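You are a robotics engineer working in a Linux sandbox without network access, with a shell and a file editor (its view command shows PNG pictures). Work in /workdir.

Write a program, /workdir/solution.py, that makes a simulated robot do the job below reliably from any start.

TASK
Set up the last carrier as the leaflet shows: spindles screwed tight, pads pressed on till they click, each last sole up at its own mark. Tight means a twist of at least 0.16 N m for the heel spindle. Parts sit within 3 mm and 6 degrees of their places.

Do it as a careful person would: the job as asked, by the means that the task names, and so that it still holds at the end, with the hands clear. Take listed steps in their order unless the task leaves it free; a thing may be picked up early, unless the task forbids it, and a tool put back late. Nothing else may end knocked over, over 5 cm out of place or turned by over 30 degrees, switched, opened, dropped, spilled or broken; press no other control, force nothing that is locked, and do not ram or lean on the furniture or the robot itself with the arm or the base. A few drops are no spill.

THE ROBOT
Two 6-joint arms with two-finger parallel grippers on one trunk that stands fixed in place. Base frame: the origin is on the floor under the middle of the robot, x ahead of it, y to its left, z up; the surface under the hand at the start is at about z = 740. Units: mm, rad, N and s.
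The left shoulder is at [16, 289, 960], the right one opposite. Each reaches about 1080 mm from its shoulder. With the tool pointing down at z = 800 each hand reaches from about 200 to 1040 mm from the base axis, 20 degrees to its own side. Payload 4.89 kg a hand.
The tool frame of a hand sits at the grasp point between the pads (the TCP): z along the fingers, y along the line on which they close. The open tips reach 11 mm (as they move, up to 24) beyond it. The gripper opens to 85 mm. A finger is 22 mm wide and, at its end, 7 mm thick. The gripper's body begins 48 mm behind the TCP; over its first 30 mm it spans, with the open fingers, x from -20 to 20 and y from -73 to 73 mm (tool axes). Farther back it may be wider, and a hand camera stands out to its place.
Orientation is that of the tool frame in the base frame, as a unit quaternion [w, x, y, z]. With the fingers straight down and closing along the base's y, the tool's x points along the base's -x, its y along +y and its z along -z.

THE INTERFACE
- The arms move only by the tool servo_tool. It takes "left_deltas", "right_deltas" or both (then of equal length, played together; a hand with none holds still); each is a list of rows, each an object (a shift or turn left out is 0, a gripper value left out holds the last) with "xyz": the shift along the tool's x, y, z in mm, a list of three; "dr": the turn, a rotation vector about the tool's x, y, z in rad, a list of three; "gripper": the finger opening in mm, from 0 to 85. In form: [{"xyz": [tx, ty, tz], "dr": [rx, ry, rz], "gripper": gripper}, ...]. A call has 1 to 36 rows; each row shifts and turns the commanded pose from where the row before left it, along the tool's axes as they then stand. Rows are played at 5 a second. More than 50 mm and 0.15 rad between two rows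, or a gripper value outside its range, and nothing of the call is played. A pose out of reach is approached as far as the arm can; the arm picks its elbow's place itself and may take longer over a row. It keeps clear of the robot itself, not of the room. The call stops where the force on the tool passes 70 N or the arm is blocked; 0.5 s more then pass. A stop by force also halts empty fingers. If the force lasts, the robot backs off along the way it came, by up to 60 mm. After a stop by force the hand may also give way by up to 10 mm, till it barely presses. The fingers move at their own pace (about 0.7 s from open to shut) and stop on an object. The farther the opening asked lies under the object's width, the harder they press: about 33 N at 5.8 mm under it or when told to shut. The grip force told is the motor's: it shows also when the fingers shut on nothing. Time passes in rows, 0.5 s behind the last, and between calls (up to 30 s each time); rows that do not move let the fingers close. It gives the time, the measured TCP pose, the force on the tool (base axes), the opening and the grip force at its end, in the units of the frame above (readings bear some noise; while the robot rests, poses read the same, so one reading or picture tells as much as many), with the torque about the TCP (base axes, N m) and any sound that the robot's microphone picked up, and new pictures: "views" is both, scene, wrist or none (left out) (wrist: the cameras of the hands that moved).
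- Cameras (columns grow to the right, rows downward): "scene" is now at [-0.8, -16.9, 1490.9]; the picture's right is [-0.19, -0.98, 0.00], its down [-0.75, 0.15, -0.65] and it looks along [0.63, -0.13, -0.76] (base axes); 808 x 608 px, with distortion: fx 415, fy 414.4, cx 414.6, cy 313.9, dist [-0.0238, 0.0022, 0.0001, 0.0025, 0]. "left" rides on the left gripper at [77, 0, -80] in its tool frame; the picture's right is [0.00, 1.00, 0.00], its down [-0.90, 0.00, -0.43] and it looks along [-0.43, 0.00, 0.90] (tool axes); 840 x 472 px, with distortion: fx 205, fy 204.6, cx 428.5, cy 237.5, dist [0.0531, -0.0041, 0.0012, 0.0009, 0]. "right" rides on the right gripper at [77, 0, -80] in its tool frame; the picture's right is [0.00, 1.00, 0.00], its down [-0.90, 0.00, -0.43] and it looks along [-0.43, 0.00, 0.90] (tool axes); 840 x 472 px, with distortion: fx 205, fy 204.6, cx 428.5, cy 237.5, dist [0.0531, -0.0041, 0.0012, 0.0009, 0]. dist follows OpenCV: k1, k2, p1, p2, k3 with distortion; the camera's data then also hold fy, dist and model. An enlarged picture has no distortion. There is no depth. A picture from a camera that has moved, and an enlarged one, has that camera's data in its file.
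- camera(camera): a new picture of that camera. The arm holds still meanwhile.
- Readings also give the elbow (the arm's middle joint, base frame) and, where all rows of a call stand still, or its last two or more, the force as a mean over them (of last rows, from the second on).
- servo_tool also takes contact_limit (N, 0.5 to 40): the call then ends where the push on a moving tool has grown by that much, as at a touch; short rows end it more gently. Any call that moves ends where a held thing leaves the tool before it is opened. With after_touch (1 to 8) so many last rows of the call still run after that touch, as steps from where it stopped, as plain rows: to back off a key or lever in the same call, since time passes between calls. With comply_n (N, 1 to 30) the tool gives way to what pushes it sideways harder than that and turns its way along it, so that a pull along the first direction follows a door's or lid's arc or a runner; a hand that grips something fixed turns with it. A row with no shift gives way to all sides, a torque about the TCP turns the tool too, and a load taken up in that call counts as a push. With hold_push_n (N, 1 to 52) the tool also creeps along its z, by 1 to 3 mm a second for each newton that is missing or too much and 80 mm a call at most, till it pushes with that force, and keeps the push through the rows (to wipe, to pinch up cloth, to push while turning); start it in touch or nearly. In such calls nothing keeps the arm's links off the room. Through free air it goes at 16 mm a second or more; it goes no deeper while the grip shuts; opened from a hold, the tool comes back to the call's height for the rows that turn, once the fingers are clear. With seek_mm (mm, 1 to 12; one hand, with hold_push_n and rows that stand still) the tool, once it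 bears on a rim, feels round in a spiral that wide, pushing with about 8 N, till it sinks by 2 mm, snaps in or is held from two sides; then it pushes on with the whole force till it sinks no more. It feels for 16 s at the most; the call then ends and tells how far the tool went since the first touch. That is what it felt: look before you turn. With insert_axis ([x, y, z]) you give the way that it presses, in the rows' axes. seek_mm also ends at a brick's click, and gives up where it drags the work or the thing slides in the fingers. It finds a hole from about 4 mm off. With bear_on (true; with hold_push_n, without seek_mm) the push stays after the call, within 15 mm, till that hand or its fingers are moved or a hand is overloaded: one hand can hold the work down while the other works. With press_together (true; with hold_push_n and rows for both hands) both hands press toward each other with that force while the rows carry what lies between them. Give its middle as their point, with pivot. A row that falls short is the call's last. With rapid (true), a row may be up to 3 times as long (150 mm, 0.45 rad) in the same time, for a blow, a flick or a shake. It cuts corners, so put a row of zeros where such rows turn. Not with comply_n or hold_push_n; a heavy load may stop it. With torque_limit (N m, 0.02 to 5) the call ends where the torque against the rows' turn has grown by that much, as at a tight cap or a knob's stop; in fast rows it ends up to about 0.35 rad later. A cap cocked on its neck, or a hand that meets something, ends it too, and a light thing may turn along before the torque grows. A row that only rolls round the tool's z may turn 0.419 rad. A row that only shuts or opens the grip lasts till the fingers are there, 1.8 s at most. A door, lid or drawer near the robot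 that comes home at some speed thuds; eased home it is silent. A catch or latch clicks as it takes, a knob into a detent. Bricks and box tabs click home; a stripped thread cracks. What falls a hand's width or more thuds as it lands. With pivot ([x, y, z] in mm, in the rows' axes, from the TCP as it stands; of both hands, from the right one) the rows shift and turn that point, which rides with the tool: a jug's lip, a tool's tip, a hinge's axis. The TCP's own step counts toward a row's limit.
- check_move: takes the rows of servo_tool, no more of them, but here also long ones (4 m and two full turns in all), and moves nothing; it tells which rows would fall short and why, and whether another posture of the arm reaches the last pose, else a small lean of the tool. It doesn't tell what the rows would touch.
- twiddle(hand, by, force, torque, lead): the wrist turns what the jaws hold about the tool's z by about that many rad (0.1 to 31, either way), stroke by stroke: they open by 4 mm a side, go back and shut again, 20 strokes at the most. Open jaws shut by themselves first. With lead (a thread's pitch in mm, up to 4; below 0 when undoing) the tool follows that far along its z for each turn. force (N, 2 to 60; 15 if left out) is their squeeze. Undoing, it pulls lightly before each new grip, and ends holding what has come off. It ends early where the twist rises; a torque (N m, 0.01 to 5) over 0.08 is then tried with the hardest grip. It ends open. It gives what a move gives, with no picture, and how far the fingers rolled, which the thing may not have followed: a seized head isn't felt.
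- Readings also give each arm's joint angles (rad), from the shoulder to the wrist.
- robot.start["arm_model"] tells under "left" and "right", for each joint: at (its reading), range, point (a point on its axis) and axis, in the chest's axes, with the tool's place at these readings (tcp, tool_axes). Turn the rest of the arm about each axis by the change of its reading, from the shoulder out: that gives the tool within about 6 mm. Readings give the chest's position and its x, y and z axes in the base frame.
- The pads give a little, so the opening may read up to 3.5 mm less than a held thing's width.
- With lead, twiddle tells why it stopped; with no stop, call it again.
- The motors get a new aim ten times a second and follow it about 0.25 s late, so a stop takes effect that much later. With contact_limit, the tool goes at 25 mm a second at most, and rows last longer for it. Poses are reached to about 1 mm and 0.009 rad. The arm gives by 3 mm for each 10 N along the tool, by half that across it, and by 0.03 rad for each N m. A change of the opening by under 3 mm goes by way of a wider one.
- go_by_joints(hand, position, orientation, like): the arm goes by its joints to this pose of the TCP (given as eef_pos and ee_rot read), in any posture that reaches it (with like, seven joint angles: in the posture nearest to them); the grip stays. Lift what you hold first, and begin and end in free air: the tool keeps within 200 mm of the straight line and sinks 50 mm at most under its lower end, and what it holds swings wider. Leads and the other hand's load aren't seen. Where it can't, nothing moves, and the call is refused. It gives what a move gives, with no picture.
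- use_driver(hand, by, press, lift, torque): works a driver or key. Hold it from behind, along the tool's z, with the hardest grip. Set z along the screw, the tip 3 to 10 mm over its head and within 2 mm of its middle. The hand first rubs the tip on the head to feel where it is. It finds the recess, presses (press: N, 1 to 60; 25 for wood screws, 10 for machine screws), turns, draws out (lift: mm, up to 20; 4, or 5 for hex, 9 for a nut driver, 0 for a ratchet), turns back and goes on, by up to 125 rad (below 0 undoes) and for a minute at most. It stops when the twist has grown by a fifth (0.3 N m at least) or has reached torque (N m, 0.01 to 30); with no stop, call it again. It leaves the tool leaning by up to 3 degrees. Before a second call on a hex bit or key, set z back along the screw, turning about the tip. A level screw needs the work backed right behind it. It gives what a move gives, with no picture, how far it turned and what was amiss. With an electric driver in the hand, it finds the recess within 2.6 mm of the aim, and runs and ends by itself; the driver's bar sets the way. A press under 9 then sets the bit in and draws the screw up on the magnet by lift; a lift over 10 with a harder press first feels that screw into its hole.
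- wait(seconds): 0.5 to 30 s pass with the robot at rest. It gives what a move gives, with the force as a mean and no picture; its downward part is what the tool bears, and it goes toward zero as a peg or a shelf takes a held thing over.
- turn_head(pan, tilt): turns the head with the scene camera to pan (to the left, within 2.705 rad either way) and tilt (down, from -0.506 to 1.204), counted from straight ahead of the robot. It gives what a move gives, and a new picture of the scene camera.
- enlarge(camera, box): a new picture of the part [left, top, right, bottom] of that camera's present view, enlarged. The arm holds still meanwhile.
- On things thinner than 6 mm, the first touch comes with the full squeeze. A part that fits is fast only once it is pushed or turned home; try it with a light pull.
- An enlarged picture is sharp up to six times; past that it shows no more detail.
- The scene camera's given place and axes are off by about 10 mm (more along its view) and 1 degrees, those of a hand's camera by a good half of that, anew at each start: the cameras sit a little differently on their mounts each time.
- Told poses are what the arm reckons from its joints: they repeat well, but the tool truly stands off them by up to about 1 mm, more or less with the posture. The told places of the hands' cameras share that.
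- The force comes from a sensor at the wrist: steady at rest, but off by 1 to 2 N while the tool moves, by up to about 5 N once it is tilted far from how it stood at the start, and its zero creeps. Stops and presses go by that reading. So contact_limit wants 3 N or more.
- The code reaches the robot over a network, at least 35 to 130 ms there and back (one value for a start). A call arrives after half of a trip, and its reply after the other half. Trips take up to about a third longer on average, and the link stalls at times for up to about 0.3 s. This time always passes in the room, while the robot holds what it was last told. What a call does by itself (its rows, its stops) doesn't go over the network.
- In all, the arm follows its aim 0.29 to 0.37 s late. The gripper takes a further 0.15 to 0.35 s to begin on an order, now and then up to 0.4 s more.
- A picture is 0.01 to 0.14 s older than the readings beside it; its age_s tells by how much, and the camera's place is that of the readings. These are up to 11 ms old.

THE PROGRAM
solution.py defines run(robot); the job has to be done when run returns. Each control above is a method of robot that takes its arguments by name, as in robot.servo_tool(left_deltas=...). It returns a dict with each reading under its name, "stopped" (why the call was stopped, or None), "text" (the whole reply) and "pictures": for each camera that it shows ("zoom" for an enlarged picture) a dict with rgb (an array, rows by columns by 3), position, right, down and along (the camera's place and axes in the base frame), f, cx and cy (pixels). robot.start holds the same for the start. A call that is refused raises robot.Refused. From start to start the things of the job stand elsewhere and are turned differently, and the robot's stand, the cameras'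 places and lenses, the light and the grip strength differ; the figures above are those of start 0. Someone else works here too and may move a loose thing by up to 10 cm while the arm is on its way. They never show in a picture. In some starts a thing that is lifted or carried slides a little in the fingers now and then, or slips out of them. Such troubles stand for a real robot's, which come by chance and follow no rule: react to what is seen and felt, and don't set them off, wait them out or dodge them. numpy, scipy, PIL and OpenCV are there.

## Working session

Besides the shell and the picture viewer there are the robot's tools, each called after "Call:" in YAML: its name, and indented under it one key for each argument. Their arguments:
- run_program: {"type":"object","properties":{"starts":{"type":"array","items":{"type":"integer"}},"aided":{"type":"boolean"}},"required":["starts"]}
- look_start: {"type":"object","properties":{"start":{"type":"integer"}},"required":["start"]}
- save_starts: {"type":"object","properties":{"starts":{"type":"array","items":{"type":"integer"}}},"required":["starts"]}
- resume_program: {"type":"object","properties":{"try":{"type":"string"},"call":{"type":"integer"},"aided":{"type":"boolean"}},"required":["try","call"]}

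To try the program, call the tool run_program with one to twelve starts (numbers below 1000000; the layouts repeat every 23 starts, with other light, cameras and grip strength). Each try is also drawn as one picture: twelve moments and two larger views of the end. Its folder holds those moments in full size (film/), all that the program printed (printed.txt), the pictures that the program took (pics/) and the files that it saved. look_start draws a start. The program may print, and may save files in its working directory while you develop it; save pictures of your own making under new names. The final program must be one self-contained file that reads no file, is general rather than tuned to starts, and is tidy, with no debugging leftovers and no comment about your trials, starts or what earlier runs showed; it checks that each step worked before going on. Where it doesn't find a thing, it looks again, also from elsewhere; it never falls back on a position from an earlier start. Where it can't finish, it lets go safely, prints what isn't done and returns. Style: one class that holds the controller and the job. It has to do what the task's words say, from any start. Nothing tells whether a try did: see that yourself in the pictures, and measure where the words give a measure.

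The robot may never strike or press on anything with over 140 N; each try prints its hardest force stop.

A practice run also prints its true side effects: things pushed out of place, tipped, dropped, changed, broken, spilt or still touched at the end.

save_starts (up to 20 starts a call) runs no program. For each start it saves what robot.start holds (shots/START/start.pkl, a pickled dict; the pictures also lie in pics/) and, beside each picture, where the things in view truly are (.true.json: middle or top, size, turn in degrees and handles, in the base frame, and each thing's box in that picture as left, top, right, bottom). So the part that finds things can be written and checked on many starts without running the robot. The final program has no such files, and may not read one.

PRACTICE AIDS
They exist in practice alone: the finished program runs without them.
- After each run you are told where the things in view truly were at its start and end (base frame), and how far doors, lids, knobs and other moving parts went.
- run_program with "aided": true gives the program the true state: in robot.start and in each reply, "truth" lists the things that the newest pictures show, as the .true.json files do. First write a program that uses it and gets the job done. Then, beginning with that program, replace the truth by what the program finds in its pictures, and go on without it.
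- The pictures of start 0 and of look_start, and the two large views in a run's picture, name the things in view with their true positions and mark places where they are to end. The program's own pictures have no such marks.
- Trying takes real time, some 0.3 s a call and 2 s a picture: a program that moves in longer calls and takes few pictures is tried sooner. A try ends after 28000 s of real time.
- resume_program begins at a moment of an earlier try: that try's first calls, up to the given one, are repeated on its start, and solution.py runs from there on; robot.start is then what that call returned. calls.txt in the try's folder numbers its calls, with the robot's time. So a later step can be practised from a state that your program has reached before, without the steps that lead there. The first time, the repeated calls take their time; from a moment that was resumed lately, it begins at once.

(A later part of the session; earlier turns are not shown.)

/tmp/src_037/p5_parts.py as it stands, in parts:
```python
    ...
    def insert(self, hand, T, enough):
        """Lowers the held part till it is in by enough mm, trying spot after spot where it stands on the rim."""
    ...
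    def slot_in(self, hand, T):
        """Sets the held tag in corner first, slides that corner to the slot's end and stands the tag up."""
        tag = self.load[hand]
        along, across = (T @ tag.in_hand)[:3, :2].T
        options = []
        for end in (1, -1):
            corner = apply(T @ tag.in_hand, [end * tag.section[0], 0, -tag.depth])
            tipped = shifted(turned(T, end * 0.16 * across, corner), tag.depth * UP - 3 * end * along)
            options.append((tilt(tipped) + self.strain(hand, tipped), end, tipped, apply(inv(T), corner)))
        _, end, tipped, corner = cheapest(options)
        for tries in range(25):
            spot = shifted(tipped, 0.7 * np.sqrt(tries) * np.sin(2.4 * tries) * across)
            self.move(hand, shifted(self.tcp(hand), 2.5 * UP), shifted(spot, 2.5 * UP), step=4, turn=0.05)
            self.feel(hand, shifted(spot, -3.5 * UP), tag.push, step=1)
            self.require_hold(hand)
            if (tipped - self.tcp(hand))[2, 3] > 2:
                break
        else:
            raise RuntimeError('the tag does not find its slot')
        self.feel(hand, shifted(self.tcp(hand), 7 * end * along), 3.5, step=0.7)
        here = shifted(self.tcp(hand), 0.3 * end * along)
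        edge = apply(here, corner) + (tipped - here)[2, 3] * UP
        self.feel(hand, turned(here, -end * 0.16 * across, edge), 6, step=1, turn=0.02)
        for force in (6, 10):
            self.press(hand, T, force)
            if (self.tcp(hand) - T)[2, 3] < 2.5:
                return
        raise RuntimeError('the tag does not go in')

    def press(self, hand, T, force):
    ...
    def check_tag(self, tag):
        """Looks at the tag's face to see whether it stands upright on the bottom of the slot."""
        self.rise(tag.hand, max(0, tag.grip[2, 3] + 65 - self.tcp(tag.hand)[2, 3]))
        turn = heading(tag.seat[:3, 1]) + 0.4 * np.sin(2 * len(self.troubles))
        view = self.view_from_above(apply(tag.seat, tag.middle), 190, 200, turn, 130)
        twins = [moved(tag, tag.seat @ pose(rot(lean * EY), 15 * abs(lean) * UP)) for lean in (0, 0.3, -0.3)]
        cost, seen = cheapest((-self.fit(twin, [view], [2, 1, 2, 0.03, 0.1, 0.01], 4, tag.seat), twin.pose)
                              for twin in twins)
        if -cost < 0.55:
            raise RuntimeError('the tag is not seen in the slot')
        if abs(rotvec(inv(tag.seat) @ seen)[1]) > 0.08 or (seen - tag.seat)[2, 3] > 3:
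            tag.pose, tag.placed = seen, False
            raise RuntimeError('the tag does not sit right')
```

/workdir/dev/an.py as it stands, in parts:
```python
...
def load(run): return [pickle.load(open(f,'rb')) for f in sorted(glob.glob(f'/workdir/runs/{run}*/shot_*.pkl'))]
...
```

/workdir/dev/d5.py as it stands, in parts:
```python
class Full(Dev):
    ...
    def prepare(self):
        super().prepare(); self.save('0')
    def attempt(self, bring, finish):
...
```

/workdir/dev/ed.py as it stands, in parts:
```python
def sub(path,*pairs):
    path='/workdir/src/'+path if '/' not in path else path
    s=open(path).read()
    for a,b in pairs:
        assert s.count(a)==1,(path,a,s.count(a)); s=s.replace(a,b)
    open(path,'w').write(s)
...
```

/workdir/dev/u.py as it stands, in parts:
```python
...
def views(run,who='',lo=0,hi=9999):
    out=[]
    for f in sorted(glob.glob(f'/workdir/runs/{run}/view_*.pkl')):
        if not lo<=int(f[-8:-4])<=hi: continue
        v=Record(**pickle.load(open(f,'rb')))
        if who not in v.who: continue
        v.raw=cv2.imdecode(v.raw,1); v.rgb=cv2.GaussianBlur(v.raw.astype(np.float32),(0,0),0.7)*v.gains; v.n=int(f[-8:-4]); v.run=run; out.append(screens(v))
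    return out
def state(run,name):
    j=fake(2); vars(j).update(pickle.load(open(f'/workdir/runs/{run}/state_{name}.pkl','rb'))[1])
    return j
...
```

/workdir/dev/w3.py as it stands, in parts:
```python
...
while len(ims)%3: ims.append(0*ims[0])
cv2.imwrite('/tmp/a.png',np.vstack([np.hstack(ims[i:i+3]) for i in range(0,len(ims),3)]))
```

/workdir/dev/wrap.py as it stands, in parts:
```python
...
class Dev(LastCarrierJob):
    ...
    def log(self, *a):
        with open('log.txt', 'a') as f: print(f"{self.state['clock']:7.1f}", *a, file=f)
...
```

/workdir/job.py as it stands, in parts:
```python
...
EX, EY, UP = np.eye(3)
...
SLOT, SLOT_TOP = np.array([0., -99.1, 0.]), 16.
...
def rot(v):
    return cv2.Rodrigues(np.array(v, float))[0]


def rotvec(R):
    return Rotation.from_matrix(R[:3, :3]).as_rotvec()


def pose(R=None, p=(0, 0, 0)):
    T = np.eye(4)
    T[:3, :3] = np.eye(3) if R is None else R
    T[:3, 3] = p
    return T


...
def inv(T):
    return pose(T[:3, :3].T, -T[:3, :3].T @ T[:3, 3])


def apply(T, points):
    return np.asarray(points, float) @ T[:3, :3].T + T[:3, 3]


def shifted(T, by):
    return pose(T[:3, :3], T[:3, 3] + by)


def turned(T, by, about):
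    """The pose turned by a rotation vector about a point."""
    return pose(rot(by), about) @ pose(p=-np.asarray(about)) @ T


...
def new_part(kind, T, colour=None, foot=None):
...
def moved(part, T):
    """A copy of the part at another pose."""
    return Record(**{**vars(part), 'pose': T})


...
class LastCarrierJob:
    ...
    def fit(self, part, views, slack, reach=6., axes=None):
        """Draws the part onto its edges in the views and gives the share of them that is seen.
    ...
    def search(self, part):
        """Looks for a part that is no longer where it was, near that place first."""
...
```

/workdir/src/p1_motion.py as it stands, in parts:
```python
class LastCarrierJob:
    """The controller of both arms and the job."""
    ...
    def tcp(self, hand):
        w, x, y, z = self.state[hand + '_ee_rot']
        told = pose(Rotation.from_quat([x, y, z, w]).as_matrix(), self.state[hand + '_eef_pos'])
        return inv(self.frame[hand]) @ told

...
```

View /workdir/runs/037_start79/film.png

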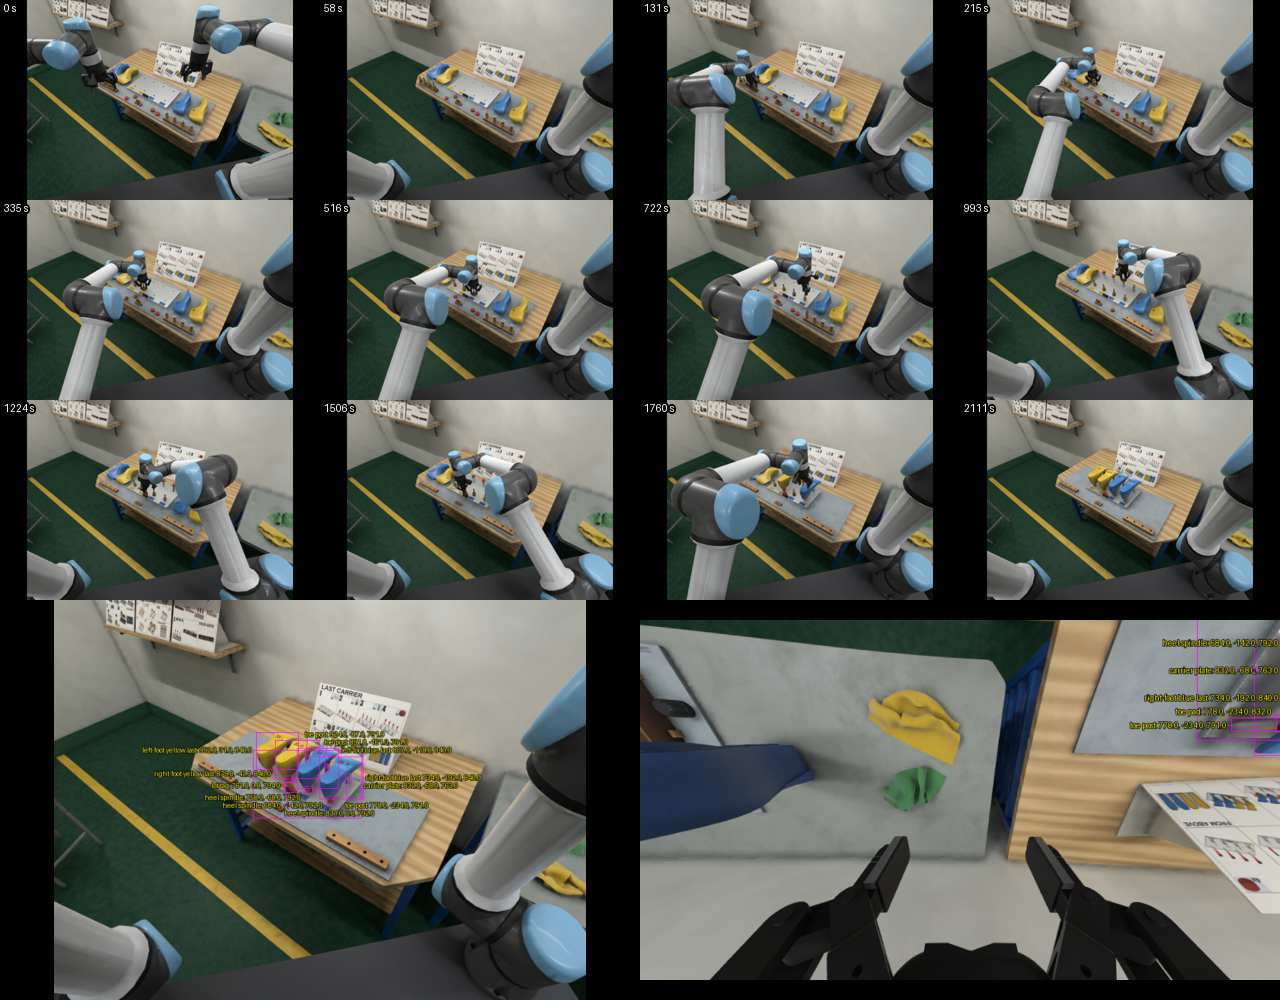

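```bash
cd /workdir/runs/037_start79; ls | head -20; ls pics | wc -l; ls pics | tr '\n' ' ' | cut -c1-3000; echo; grep -n enlarge calls.txt | awk '{printf "%s(%s) ", $1, $2}' | cut -c1-3000
```

```text
calls.txt
film
film.png
pics
printed.txt
solution.py
236
000_left.json 000_left.png 000_right.json 000_right.png 000_scene.json 000_scene.png 008_zoom.json 008_zoom.png 015_zoom.json 015_zoom.png 018_zoom.json 018_zoom.png 022_zoom.json 022_zoom.png 025_zoom.json 025_zoom.png 032_zoom.json 032_zoom.png 035_zoom.json 035_zoom.png 039_zoom.json 039_zoom.png 042_zoom.json 042_zoom.png 048_zoom.json 048_zoom.png 052_zoom.json 052_zoom.png 055_zoom.json 055_zoom.png 059_zoom.json 059_zoom.png 062_zoom.json 062_zoom.png 068_zoom.json 068_zoom.png 075_zoom.json 075_zoom.png 084_zoom.json 084_zoom.png 1000_zoom.json 1000_zoom.png 1014_zoom.json 1014_zoom.png 1018_zoom.json 1018_zoom.png 1028_zoom.json 1028_zoom.png 1031_zoom.json 1031_zoom.png 1049_zoom.json 1049_zoom.png 1054_zoom.json 1054_zoom.png 1065_zoom.json 1065_zoom.png 1066_zoom.json 1066_zoom.png 1073_zoom.json 1073_zoom.png 1074_zoom.json 1074_zoom.png 1084_zoom.json 1084_zoom.png 1101_zoom.json 1101_zoom.png 1104_zoom.json 1104_zoom.png 1115_zoom.json 1115_zoom.png 1118_zoom.json 1118_zoom.png 1136_zoom.json 1136_zoom.png 1141_zoom.json 1141_zoom.png 1151_zoom.json 1151_zoom.png 1152_zoom.json 1152_zoom.png 1159_zoom.json 1159_zoom.png 1160_zoom.json 1160_zoom.png 1170_zoom.json 1170_zoom.png 1188_zoom.json 1188_zoom.png 1192_zoom.json 1192_zoom.png 1196_zoom.json 1196_zoom.png 1200_zoom.json 1200_zoom.png 1204_zoom.json 1204_zoom.png 158_zoom.json 158_zoom.png 162_zoom.json 162_zoom.png 171_zoom.json 171_zoom.png 238_zoom.json 238_zoom.png 241_zoom.json 241_zoom.png 250_zoom.json 250_zoom.png 317_zoom.json 317_zoom.png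 320_zoom.json 320_zoom.png 329_zoom.json 329_zoom.png 401_zoom.json 401_zoom.png 406_zoom.json 406_zoom.png 414_zoom.json 414_zoom.png 424_zoom.json 424_zoom.png 429_zoom.json 429_zoom.png 437_zoom.json 437_zoom.png 447_zoom.json 447_zoom.png 450_zoom.json 450_zoom.png 458_zoom.json 458_zoom.png 468_zoom.json 468_zoom.png 471_zoom.json 471_zoom.png 479_zoom.json 479_zoom.png 488_zoom.json 488_zoom.png 492_zoom.json 492_zoom.png 500_zoom.json 500_zoom.png 511_zoom.json 511_zoom.png 514_zoom.json 514_zoom.png 523_zoom.json 523_zoom.png 530_zoom.json 530_zoom.png 533_zoom.json 533_zoom.png 541_zoom.json 541_zoom.png 549_zoom.json 549_zoom.png 552_zoom.json 552_zoom.png 560_zoom.json 560_zoom.png 567_zoom.json 567_zoom.png 570_zoom.json 570_zoom.png 573_zoom.json 573_zoom.png 581_zoom.json 581_zoom.png 641_zoom.json 641_zoom.png 701_zoom.json 701_zoom.png 760_zoom.json 760_zoom.png 773_zoom.json 773_zoom.png 777_zoom.json 777_zoom.png 780_zoom.json 780_zoom.png 788_zoom.json 788_zoom.png 802_zoom.json 802_zoom.png 816_zoom.json 816_zoom.png 831_zoom.json 831_zoom.png 845_zoom.json 845_zoom.png 859_zoom.json 859_zoom.png 874_zoom.json 874_zoom.png 879_zoom.json 879_zoom.png 882_zoom.json 882_zoom.png 888_zoom.json 888_zoom.png 893_zoom.json 893_zoom.png 896_zoom.json 896_zoom.png 902_zoom.json 902_zoom.png 907_zoom.json 907_zoom.png 912_zoom.json 912_zoom.png 923_zoom.json 923_zoom.png 924_zoom.json 924_zoom.png 931_zoom.json 931_zoom.p

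7:7(9.2) 12:12(16.7) 15:15(20.3) 18:18(24.1) 21:21(27.7) 26:26(40.7) 29:29(44.3) 32:32(48.0) 35:35(51.6) 40:40(62.2) 43:43(63.9) 46:46(66.5) 49:49(72.8) 52:52(75.4) 57:57(85.2) 62:62(123.4) 70:70(137.2) 133:133(256.6) 136:136(267.6) 144:144(282.2) 205:205(398.7) 208:208(407.2) 216:216(422.0) 278:278(549.1) 281:281(557.2) 289:289(573.2) 358:358(707.5) 362:362(731.0) 370:370(746.5) 379:379(762.2) 384:384(783.0) 392:392(796.6) 401:401(812.4) 404:404(821.5) 412:412(835.0) 421:421(850.6) 424:424(856.4) 432:432(869.5) 441:441(885.0) 444:444(898.6) 452:452(912.6) 463:463(930.3) 466:466(941.1) 474:474(954.1) 481:481(965.1) 484:484(972.9) 492:492(985.9) 499:499(997.1) 502:502(1002.9) 510:510(1016.2) 517:517(1027.1) 520:520(1031.0) 523:523(1032.8) 531:531(1044.5) 589:589(1139.0) 647:647(1234.1) 705:705(1330.2) 718:718(1353.9) 721:721(1357.8) 724:724(1359.7) 732:732(1371.3) 746:746(1396.7) 760:760(1421.5) 774:774(1447.0) 788:788(1470.7) 802:802(1496.1) 816:816(1520.7) 821:821(1529.6) 824:824(1532.1) 830:830(1538.7) 835:835(1548.4) 838:838(1550.9) 844:844(1559.2) 849:849(1571.7) 854:854(1580.9) 864:864(1602.1) 865:865(1602.2) 872:872(1614.5) 873:873(1614.5) 883:883(1628.6) 903:903(1667.2) 906:906(1670.6) 911:911(1680.8) 921:921(1702.0) 922:922(1702.1) 929:929(1713.3) 930:930(1713.4) 940:940(1727.6) 954:954(1757.4) 957:957(1766.5) 967:967(1786.1) 970:970(1798.4) 988:988(1833.3) 993:993(1843.0) 1003:1003(1863.6) 1004:1004(1863.7) 1011:1011(1875.1) 1012:1012(1875.2) 1022:1022(1888.0) 1039:1039(1921.9) 1042:1042(1930.3) 1052:1052(1952.8) 1055:1055(1963.0) 1073:1073(1997.2) 1078:1078(2007.0) 1088:1088(2027.7) 1089:1089(2027.7) 1096:1096(2039.4) 1097:1097(2039.5) 1107:1107(2051.5) 1124:1124(2086.1) 1128:1128(2090.0) 1132:1132(2093.3) 1136:1136(2096.6) 1140:1140(2099.9) 
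```

```bash
cd /workdir/runs/037_start79 && python3 - <<'E'
import cv2,numpy as np
ns=[570,573,581,641,701,760,773,777,780,788,802,816,831,845,859,874,879,882,888,893,896,902,907,957]
ims=[]
for n in ns:
    x=cv2.imread(f'pics/{n}_zoom.png')
    if x is None: continue
    x=cv2.resize(x,(480,int(480*x.shape[0]/x.shape[1])),interpolation=cv2.INTER_AREA); cv2.putText(x,str(n),(3,14),0,0.5,(255,255,255),1); ims.append(x)
h=max(i.shape[0] for i in ims); ims=[np.pad(i,((0,h-i.shape[0]),(0,0),(0,0))) for i in ims]
while len(ims)%4: ims.append(ims[0]*0)
cv2.imwrite('/tmp/a.png',np.vstack([np.hstack(ims[i:i+4]) for i in range(0,len(ims),4)]))
E
cat pics/902_zoom.json
```

```text
{"position": [637.9, 33.8, 981.0], "right": [-0.9664, 0.257, -0.0002], "down": [0.2313, 0.8702, 0.435], "along": [0.1119, 0.4204, -0.9004], "f": 720.3, "cx": 957.2, "cy": 585.3, "age_s": 0.047}[ WARN:0@0.285] global loadsave.cpp:275 findDecoder imread_('pics/957_zoom.png'): can't open/read file: check file path/integrity
```

View /tmp/a.png

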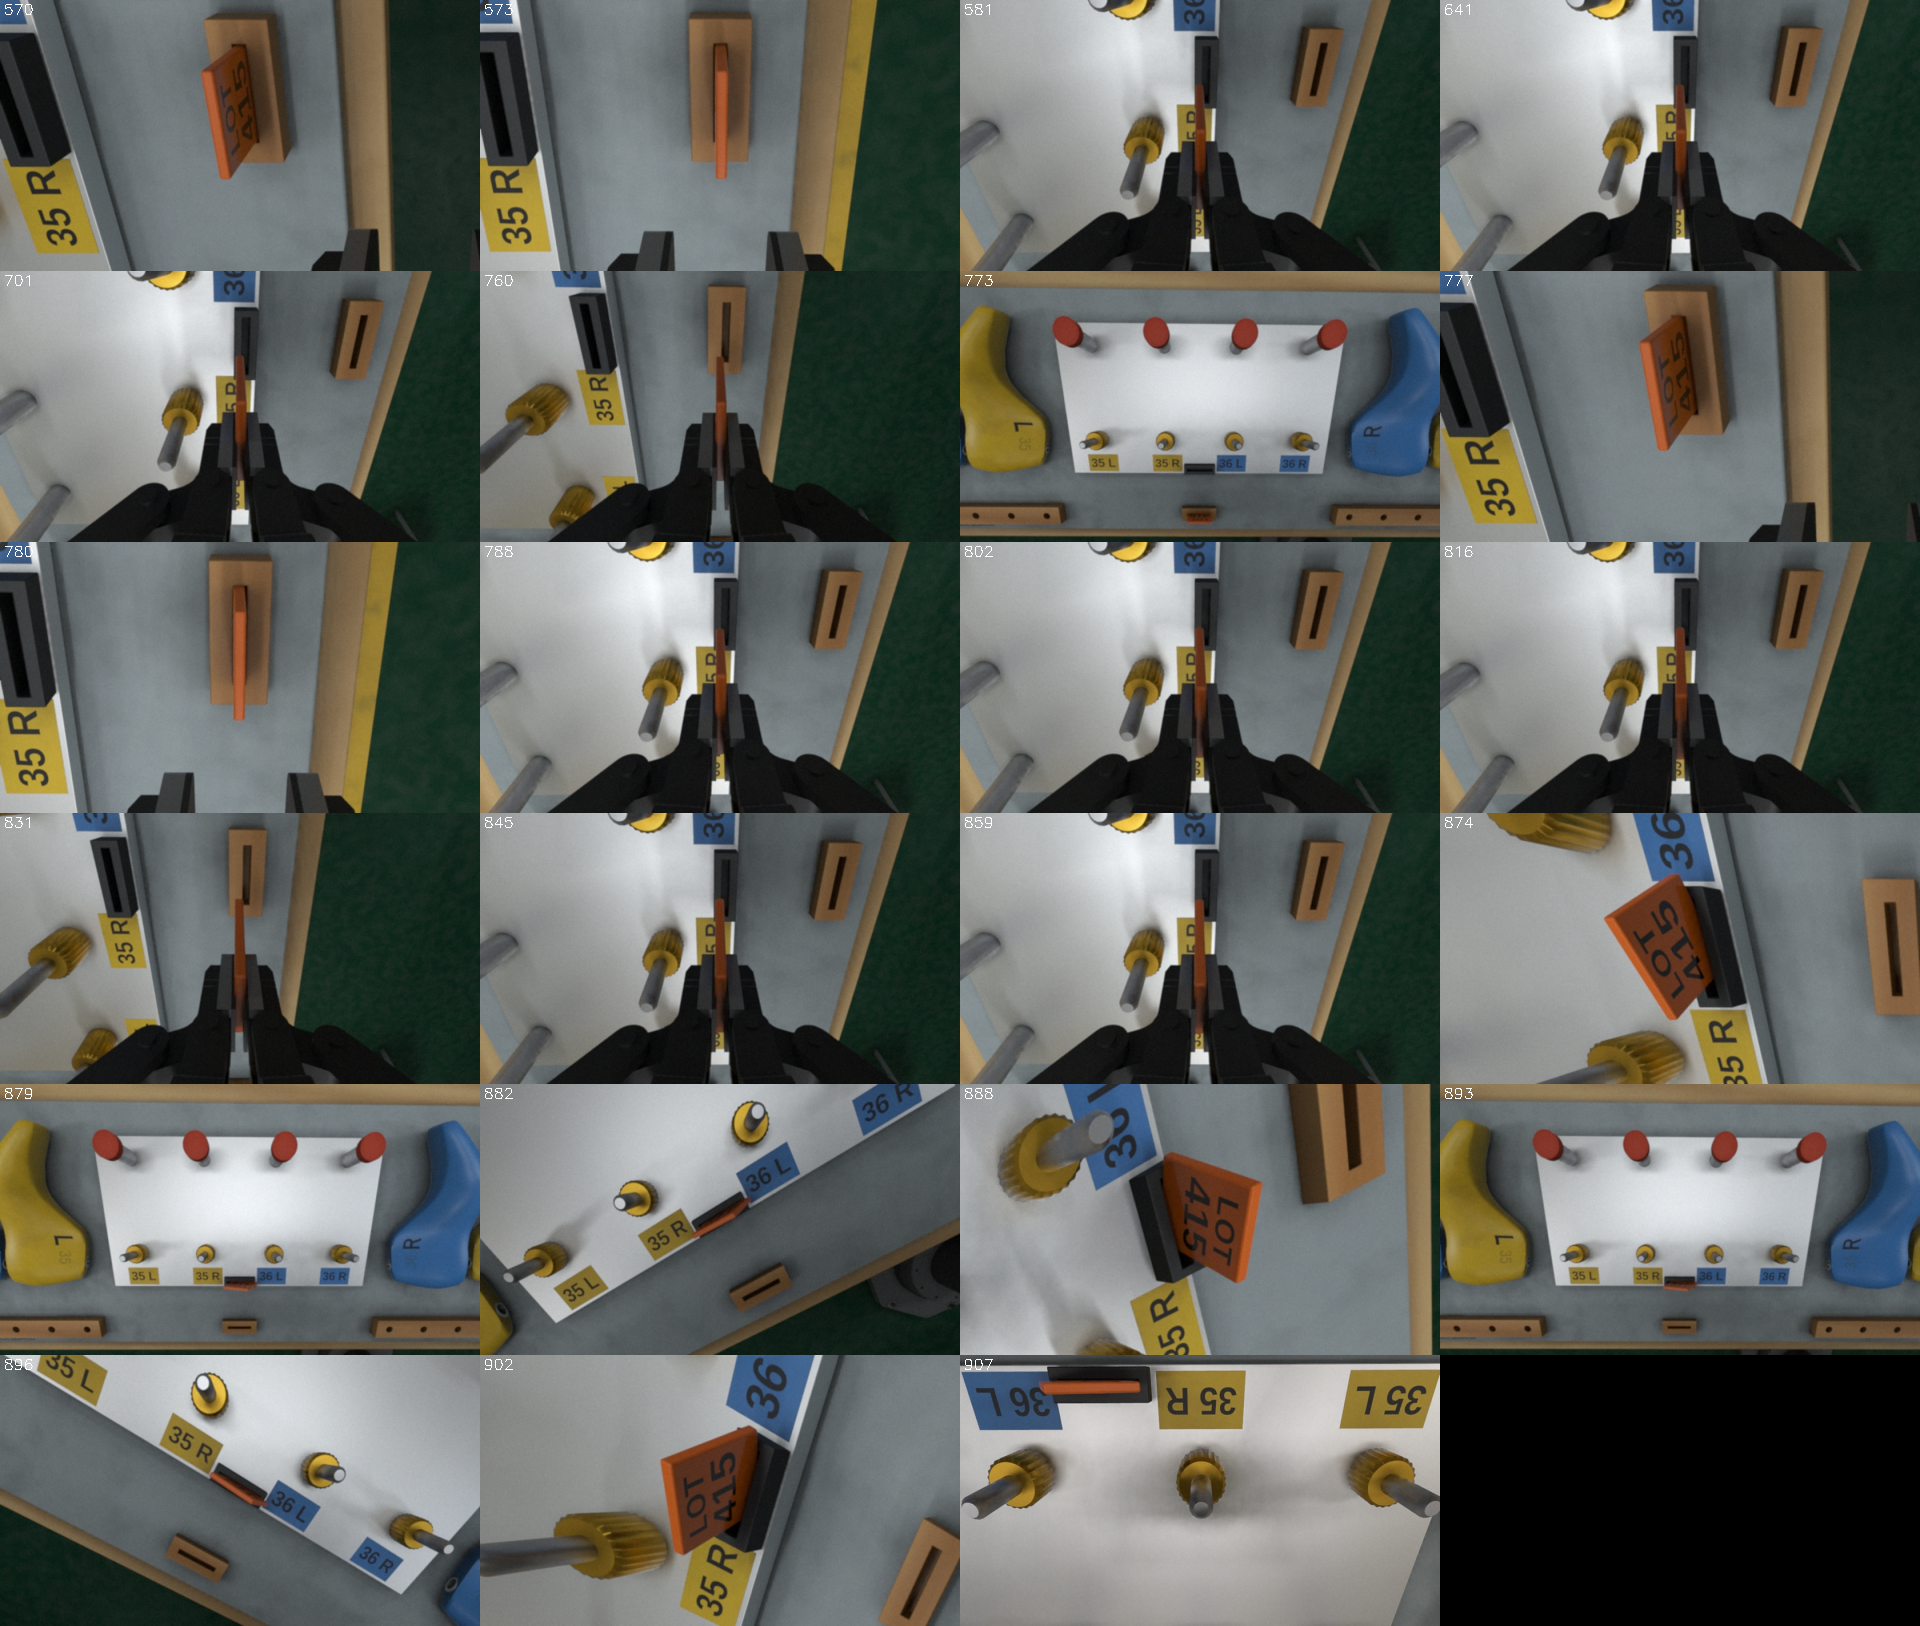

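```bash
cd /workdir && cat > dev/tg.py <<'E'
import re,glob,sys
import numpy as np
np.set_printoptions(precision=1,suppress=True,linewidth=200)
def P(l):
    m=re.search(r'\[([^\]]*)\] F \[([^\]]*)\]',l)
    return np.array([float(x) for x in m.group(1).split()])
for f in sorted(glob.glob('runs/03[15]_*/log.txt')+glob.glob('runs/027_*/log.txt')):
    L=list(open(f))
    idx=[i for i,l in enumerate(L) if 'slot_in/feel' in l]
    if not idx: continue
    a,b=idx[-3],idx[-1]
    fits=[l.split()[3] for l in L[b:b+16] if 'fit <genexpr> tag' in l]
    pick=[re.search(r'tag ([\d.]+) \[([^\]]*)\]',l).groups() for l in L[:a] if 'fit settle tag' in l][-1]
    press=[l for l in L[b:b+4] if 'press/feel' in l]
    print(f.split('/')[1],L[b].split()[3],len(idx)-2,'pick',pick[0],pick[1].split()[0],'in',P(L[a]),'slide',(P(L[idx[-2]])-P(L[a]))[0].round(1),'T' if 'stopped' in L[idx[-2]] else '-','stand',P(L[b]),'T' if 'stopped' in L[b] else '-',[P(p) for p in press][-1:],len(press),fits)
E
python3 dev/tg.py | sed 's/array//g'
```

```text
027_start24 l 1 pick 0.69 0.72 in [  4.4 -98.6  61.1] slide 3.8 T stand [  1.6 -99.   58.2] - [([  1. , -98.8,  50.2])] 1 ['tag', 'tag', 'tag']
027_start26 r 2 pick 0.78 1.32 in [ -4.8 -98.5  61.1] slide -1.6 T stand [  0.5 -98.6  58.5] - [([  0.5, -98.4,  49.9])] 1 ['tag', 'tag', 'tag']
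027_start28 r 1 pick 0.84 0.92 in [  4.5 -99.2  60.7] slide 4.4 T stand [  2.1 -99.4  58.5] - [([  1.9, -98.9,  49.7])] 1 ['tag', 'tag', 'tag']
027_start33 r 1 pick 0.84 0.97 in [  4.  -99.   61.7] slide 5.2 T stand [  2.4 -99.2  58.5] - [([  2.2, -99.3,  52.6])] 1 ['tag', 'tag', 'tag']
027_start49 l 2 pick 0.50 0.43 in [  3.7 -98.   60.9] slide 3.8 T stand [  0.1 -98.4  58. ] - [([ -0. , -97.7,  50.1])] 1 ['tag', 'tag', 'tag']
031_start12 l 1 pick 0.79 1.08 in [ -4.7 -98.4  60.1] slide -0.9 T stand [  1.6 -98.9  57.7] - [([  1.4, -98.4,  49.7])] 1 ['tag', 'tag', 'tag']
031_start13 l 1 pick 0.80 0.44 in [  1.1 -98.9  60.4] slide 3.8 T stand [ -2.4 -99.   56.5] - [([ -2.6, -99.5,  49.1])] 1 ['tag', 'tag', 'tag']
031_start15 l 1 pick 0.65 0.54 in [  2.6 -99.4  60.4] slide 5.4 T stand [  0.7 -99.1  57.8] - [([  0.4, -99. ,  49.4])] 1 ['tag', 'tag', 'tag']
031_start16 r 3 pick 0.72 1.58 in [  -4.8 -100.3   62.1] slide -1.4 T stand [   1.  -100.5   59.2] - [([   0.8, -100.3,   50.8])] 1 ['tag', 'tag', 'tag']
031_start17 r 2 pick 0.79 0.7 in [ -3.9 -98.8  61.5] slide -2.8 T stand [  0.7 -98.6  58.9] - [([  0.4, -98.9,  50.6])] 1 ['tag', 'tag', 'tag']
035_start18 l 1 pick 0.72 0.54 in [ -4.7 -98.9  61. ] slide -2.3 T stand [  0.4 -98.5  58.8] - [([  0.5, -98.7,  50.1])] 1 ['tag', 'tag', 'tag']
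035_start19 l 1 pick 0.65 1.07 in [  5.3 -99.6  60.8] slide 4.7 T stand [  2.3 -99.4  58.1] - [([  2.5, -99.6,  50.1])] 1 ['tag', 'tag', 'tag']
035_start20 r 3 pick 0.71 1.95 in [ -4.5 -99.9  61.2] slide -0.6 T stand [  1.8 -99.7  57.9] - [([  2. , -99.7,  50. ])] 1 ['tag', 'tag', 'tag']
035_start21 l 1 pick 0.72 1.68 in [  2.8 -99.5  62. ] slide 5.3 T stand [  0.4 -99.3  58.9] - [([  0.4, -99.2,  50.8])] 1 ['tag', 'tag', 'tag']
035_start22 l 1 pick 0.78 0.79 in [  5.1 -98.6  60.2] slide 4.5 T stand [  2.3 -98.8  58.2] - [([  2.2, -98.7,  50.3])] 1 ['tag', 'tag', 'tag']
035_start31 l 1 pick 0.71 0.97 in [ -5.1 -98.8  61. ] slide -2.1 T stand [  0.2 -98.7  58.5] - [([  0.2, -99.2,  50.5])] 1 ['tag', 'tag', 'tag']
035_start37 l 1 pick 0.81 0.6 in [  2.6 -98.8  60.4] slide 5.0 T stand [  0.2 -98.6  57.4] - [([  0.3, -98.9,  49.5])] 1 ['tag', 'tag', 'tag']
035_start38 l 1 pick 0.78 0.51 in [  3.8 -99.1  60.9] slide 2.6 T stand [ -0.7 -99.1  58. ] - [([ -0.7, -99.3,  50. ])] 1 ['tag', 'tag', 'tag']
035_start51 r 3 pick 0.71 0.35 in [  -4.1 -100.7   61.7] slide -3.1 T stand [   0.2 -100.5   59.2] - [([   0.2, -100.5,   50.4])] 1 ['tag', 'tag', 'tag']
```

```bash
cd /workdir && sed -n 1,45p src/p2_vision.py; cat > dev/tg2.py <<'E'
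from u import *
import json
def twins_old(tag): return [tag.seat @ pose(rot(lean * EY), 15 * abs(lean) * UP) for lean in (0, 0.3, -0.3)]
def twins_new(tag): return [tag.seat @ pose(rot(lean * EY), [shift - 12 * lean, 0, 17 * abs(lean)]) for lean in np.linspace(-0.4, 0.4, 9) for shift in (0, -3, 3)]
def judge(j,tag,v,starts):
    tw=[moved(tag,T) for T in starts]; r=[(j.fit(t,[v],[2,1,2,0.03,0.1,0.01],4,tag.seat),t.pose) for t in tw]
    q,T=max(r,key=lambda x:x[0]); d=inv(tag.seat)@T
    up=max([x[0] for x in r if abs(rotvec(inv(tag.seat)@x[1])[1])<0.08 and (x[1]-tag.seat)[2,3]<3],default=0)
    return f'q {q:.2f} (upright {up:.2f}) lean {rotvec(d)[1]:.2f} at {d[:3,3]}'
for run in sorted(glob.glob('/workdir/runs/03[15]_*/state_13.pkl')):
    run=run.split('/')[-2]; j=state(run,'13'); tag=[p for p in j.parts if p.kind=='tag'][0]
    n=pickle.load(open(f'/workdir/runs/{run}/state_13.pkl','rb'))[0]
    for v in views(run,'check_tag',n-5,n): print(run,judge(j,tag,v,twins_old(tag)),'|',judge(j,tag,v,twins_new(tag)))
frame=pose(rot(np.radians(-135)*UP),[832,-68,761])
for n in (874,888,902):
    d=json.load(open(f'/workdir/runs/037_start79/pics/{n}_zoom.json')); raw=cv2.imread(f'/workdir/runs/037_start79/pics/{n}_zoom.png')[...,::-1]
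    v=Record(pose=inv(frame)@pose(np.array([d['right'],d['down'],d['along']]).T,d['position']),f=d['f'],centre=np.array([d['cx'],d['cy']]),rgb=cv2.GaussianBlur(raw.astype(np.float32),(0,0),0.7),screens=[])
    best=max(((j.fit(s,[v],[8,8,0.01,.001,.001,.01],5),s.pose) for s in [new_part('slot',pose(p=SLOT+[x,y,0])) for x in (-6,-3,0,3,6) for y in (-6,-3,0,3,6)]),key=lambda x:x[0])
    v.pose=shifted(v.pose,SLOT-best[1][:3,3]); tag=new_part('tag',pose(p=SLOT+SLOT_TOP*UP)); tag.seat=tag.pose
    print(n,f'slot {best[0]:.2f}',best[1][:3,3],judge(j,tag,v,twins_old(tag)),'|',judge(j,tag,v,twins_new(tag)))
E
cd dev && time python3 tg2.py
```

```text
    # ---------------------------------------------------------------- pictures

    @staticmethod
    def told_pose(picture):
        u, _, v = np.linalg.svd(np.array([picture['right'], picture['down'], picture['along']]).T)
        return pose(u @ v, picture['position'])

    def camera_pose(self, camera):
        if camera == 'scene':
            return inv(self.frame[camera]) @ self.told_pose(self.lenses[camera]) @ self.mount_error[camera]
        return self.tcp(camera) @ self.mount[camera] @ self.mount_error[camera]

    def look(self, camera, point=None, span=None):
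        """An enlarged picture that spans so many mm around the point, or the whole view."""
        lens = self.lenses[camera]
        size = np.array(lens['rgb'].shape[1::-1], float)
        middle, half = size / 2, size / 2 - 1
        if point is not None:
            local = apply(inv(self.camera_pose(camera)), point)
            local[2] = max(local[2], 0.4 * np.linalg.norm(local))
            flat = local[:2] / local[2]
            bulge = 1 + lens['dist'][0] * (flat @ flat) + lens['dist'][1] * (flat @ flat) ** 2
            half = half * np.clip(lens['f'] * span / local[2] / size[0], 1 / 6, 1)
            middle = np.clip(lens['f'] * flat * bulge + [lens['cx'], lens['cy']], half, size - half)
        box = [int(round(edge)) for edge in np.r_[middle - half, middle + half]]
        picture = self.call('enlarge', camera=camera, box=box)['pictures']['zoom']
        view = Record(camera=camera, told=self.told_pose(picture), f=picture['f'], raw=picture['rgb'],
                      centre=np.array([picture['cx'], picture['cy']]),
                      hands={hand: (self.frame[hand] @ self.tcp(hand), self.opening(hand)) for hand in HANDS})
        return self.develop(view)

    def develop(self, view):
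        """Gives a view its pose and its colours by the camera's present calibration."""
        view.pose = inv(self.frame[view.camera]) @ view.told @ self.mount_error[view.camera]
        view.screens = [(inv(view.pose) @ inv(self.frame[view.camera]) @ T, hand_boxes(opening))
                        for T, opening in view.hands.values()]
        view.rgb = cv2.GaussianBlur(view.raw.astype(np.float32), (0, 0), 0.7) * self.gains[view.camera]
        return view

    # ---------------------------------------------------------------- the plate

    @staticmethod
    def dark_spots(view, low, high, step):
        """Round dark spots of about a hole's size on the plate's level."""
        ground = grid(low, high, step)
031_start12 q 0.89 (upright 0.89) lean 0.00 at [ 0.33  0.47 -1.11] | q 0.89 (upright 0.89) lean 0.00 at [ 0.33  0.47 -1.11]
031_start13 q 0.99 (upright 0.99) lean -0.00 at [ 0.37  0.15 -1.47] | q 1.00 (upright 1.00) lean -0.01 at [ 0.62  0.17 -1.43]
031_start15 q 0.69 (upright 0.69) lean 0.00 at [ 0.51 -0.78  1.34] | q 0.86 (upright 0.86) lean 0.00 at [ 0.66 -0.26 -1.42]
031_start16 q 0.92 (upright 0.92) lean -0.00 at [-0.1   0.28 -1.09] | q 0.94 (upright 0.94) lean -0.03 at [ 0.76 -0.29 -0.54]
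031_start17 q 0.88 (upright 0.88) lean -0.00 at [-1.17  0.22 -1.31] | q 0.88 (upright 0.88) lean -0.00 at [-1.17  0.22 -1.31]
035_start18 q 0.94 (upright 0.94) lean -0.00 at [-0.63 -0.19 -1.72] | q 0.94 (upright 0.94) lean -0.00 at [-0.63 -0.19 -1.72]
035_start19 q 0.88 (upright 0.88) lean 0.00 at [ 0.49  0.3  -1.24] | q 0.89 (upright 0.89) lean -0.00 at [ 0.55  0.25 -1.32]
035_start20 q 0.88 (upright 0.88) lean 0.01 at [ 0.65  0.42 -1.45] | q 0.88 (upright 0.88) lean -0.00 at [ 0.9   0.01 -0.77]
035_start21 q 0.99 (upright 0.99) lean -0.00 at [ 0.39  0.14 -1.42] | q 0.99 (upright 0.99) lean -0.01 at [ 0.53  0.45 -0.86]
035_start22 q 0.90 (upright 0.90) lean 0.00 at [ 1.13  0.37 -1.18] | q 0.90 (upright 0.90) lean -0.00 at [ 1.27  0.26 -1.18]
035_start31 q 0.88 (upright 0.88) lean 0.00 at [-0.37  0.13 -1.24] | q 0.90 (upright 0.90) lean -0.00 at [-0.23  0.05 -1.28]
035_start37 q 0.86 (upright 0.86) lean 0.00 at [ 1.27 -0.26 -1.17] | q 0.86 (upright 0.86) lean 0.00 at [ 1.27 -0.26 -1.17]
035_start38 q 0.91 (upright 0.91) lean -0.00 at [-0.13  0.03 -1.74] | q 0.91 (upright 0.91) lean -0.00 at [-0.13  0.03 -1.74]
035_start51 q 0.91 (upright 0.91) lean 0.00 at [-1.41  0.23 -1.25] | q 0.91 (upright 0.91) lean 0.00 at [-1.41  0.23 -1.25]
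874 slot 0.73 [ -0.61 -98.33  -0.  ] q 0.58 (upright 0.58) lean 0.00 at [ 0.02 -0.42 -0.73] | q 0.83 (upright 0.58) lean -0.39 at [ 6.6  -0.24  5.93]
888 slot 0.70 [ -1.85 -96.97  -0.  ] q 0.59 (upright 0.59) lean -0.03 at [ 0.99  0.27 -0.58] | q 0.84 (upright 0.61) lean -0.40 at [ 5.54 -0.76  5.07]
902 slot 0.69 [ -0.31 -98.89  -0.  ] q 0.61 (upright 0.55) lean -0.36 at [1.51 0.21 4.35] | q 0.87 (upright 0.66) lean -0.39 at [6.12 0.29 5.65]
real	0m5.649s
user	0m5.542s
sys	0m0.208s
```

```bash
cd /workdir && cat > /tmp/e.py <<'E'
import sys; sys.path.insert(0,'dev')
from ed import *
sub('src/p5_parts.py',
('''        """Sets the held tag in corner first, slides that corner to the slot's end and stands the tag up."""
''','''        """Sets the held tag in corner first, slides that corner to the slot's end and stands the tag up.

        A tag whose other corner catches turns in the fingers; it is pushed in till it stands by itself.
        """
'''),
("tag.depth * UP - 3 * end * along)","tag.depth * UP - 6 * end * along)"),
("7 * end * along), 3.5, step=0.7)","13 * end * along), 3.5, step=0.7)"),
('''        for force in (6, 10):
            self.press(hand, T, force)
            if (self.tcp(hand) - T)[2, 3] < 2.5:
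                return
        raise RuntimeError('the tag does not go in')
''','''        for force, left in ((6, 2.5), (10, 2.5), (15, 4), (20, 6)):
            self.press(hand, T, force)
            if (self.tcp(hand) - T)[2, 3] < left:
                return
        raise RuntimeError('the tag does not go in')
'''),
('''        twins = [moved(tag, tag.seat @ pose(rot(lean * EY), 15 * abs(lean) * UP)) for lean in (0, 0.3, -0.3)]
''','''        twins = [moved(tag, tag.seat @ pose(rot(lean * EY), [shift - 12 * lean, 0, 17 * abs(lean)]))
                 for lean, shift in itertools.product(np.linspace(-0.5, 0.5, 11), (0, -3, 3))]
'''),
("        if -cost < 0.55:\n            raise RuntimeError('the tag is not seen in the slot')","        if -cost < 0.7:\n            raise RuntimeError('the tag is not seen in the slot')"))
E
python3 /tmp/e.py && cat > dev/d9.py <<'E'
class Exp(Full):
    fault = None
    def feel(self, hand, goal, force, step=5., turn=0.05):
        if self.fault == 'slide' and step == 0.7:
            self.fault = None; goal = shifted(self.tcp(hand), 0.15 * (goal - self.tcp(hand))[:3, 3])
        return super().feel(hand, goal, force, step, turn)
    def take(self, hand, part):
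        ok = super().take(hand, part)
        if isinstance(self.fault, float):
            part.in_hand = part.in_hand @ turned(np.eye(4), self.fault * EY, 22 * UP); self.fault = None
        return ok
    def check_tag(self, tag):
        try: super().check_tag(tag)
        finally:
            t = [apply(inv(self.frame['left']), t['centre']) for t in self.truth if 'tag' in t['name']]
            self.log('TRUTH', t, tag.pose[:3, 3], tag.pose[:3, 2]); print('   check', Dev.count, t, tag.pose[:3, 2])
    def fit(self, part, views, slack, reach=6., axes=None):
        if part.kind == 'tag' and axes is not None: return LastCarrierJob.fit(self, part, views, slack, reach, axes)
        return super().fit(part, views, slack, reach, axes)
    def call(self, control, **kw):
        if Dev.count > 270: raise KeyboardInterrupt
        return super().call(control, **kw)
def run(robot):
    j = Exp(robot); t = time.time()
    try:
        j.prepare()
        tag = [p for p in j.parts if p.kind == 'tag'][0]
        sign = 1 if int(robot.start['left_eef_pos'][0] * 10) % 2 else -1
        for fault in (None, 'slide', 0.2 * sign):
            j.fault = fault; tag.placed = False; print('trial', fault, Dev.count)
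            j.attempt(j.set_tag, j.check_tag)
    except KeyboardInterrupt: print('budget')
    except Exception: print(traceback.format_exc()[-600:])
    print('clock', round(j.state['clock']), 'wall', round(time.time() - t))
E
./build.sh dev/d5.py dev/d9.py
```

```text
2350 solution.py
```

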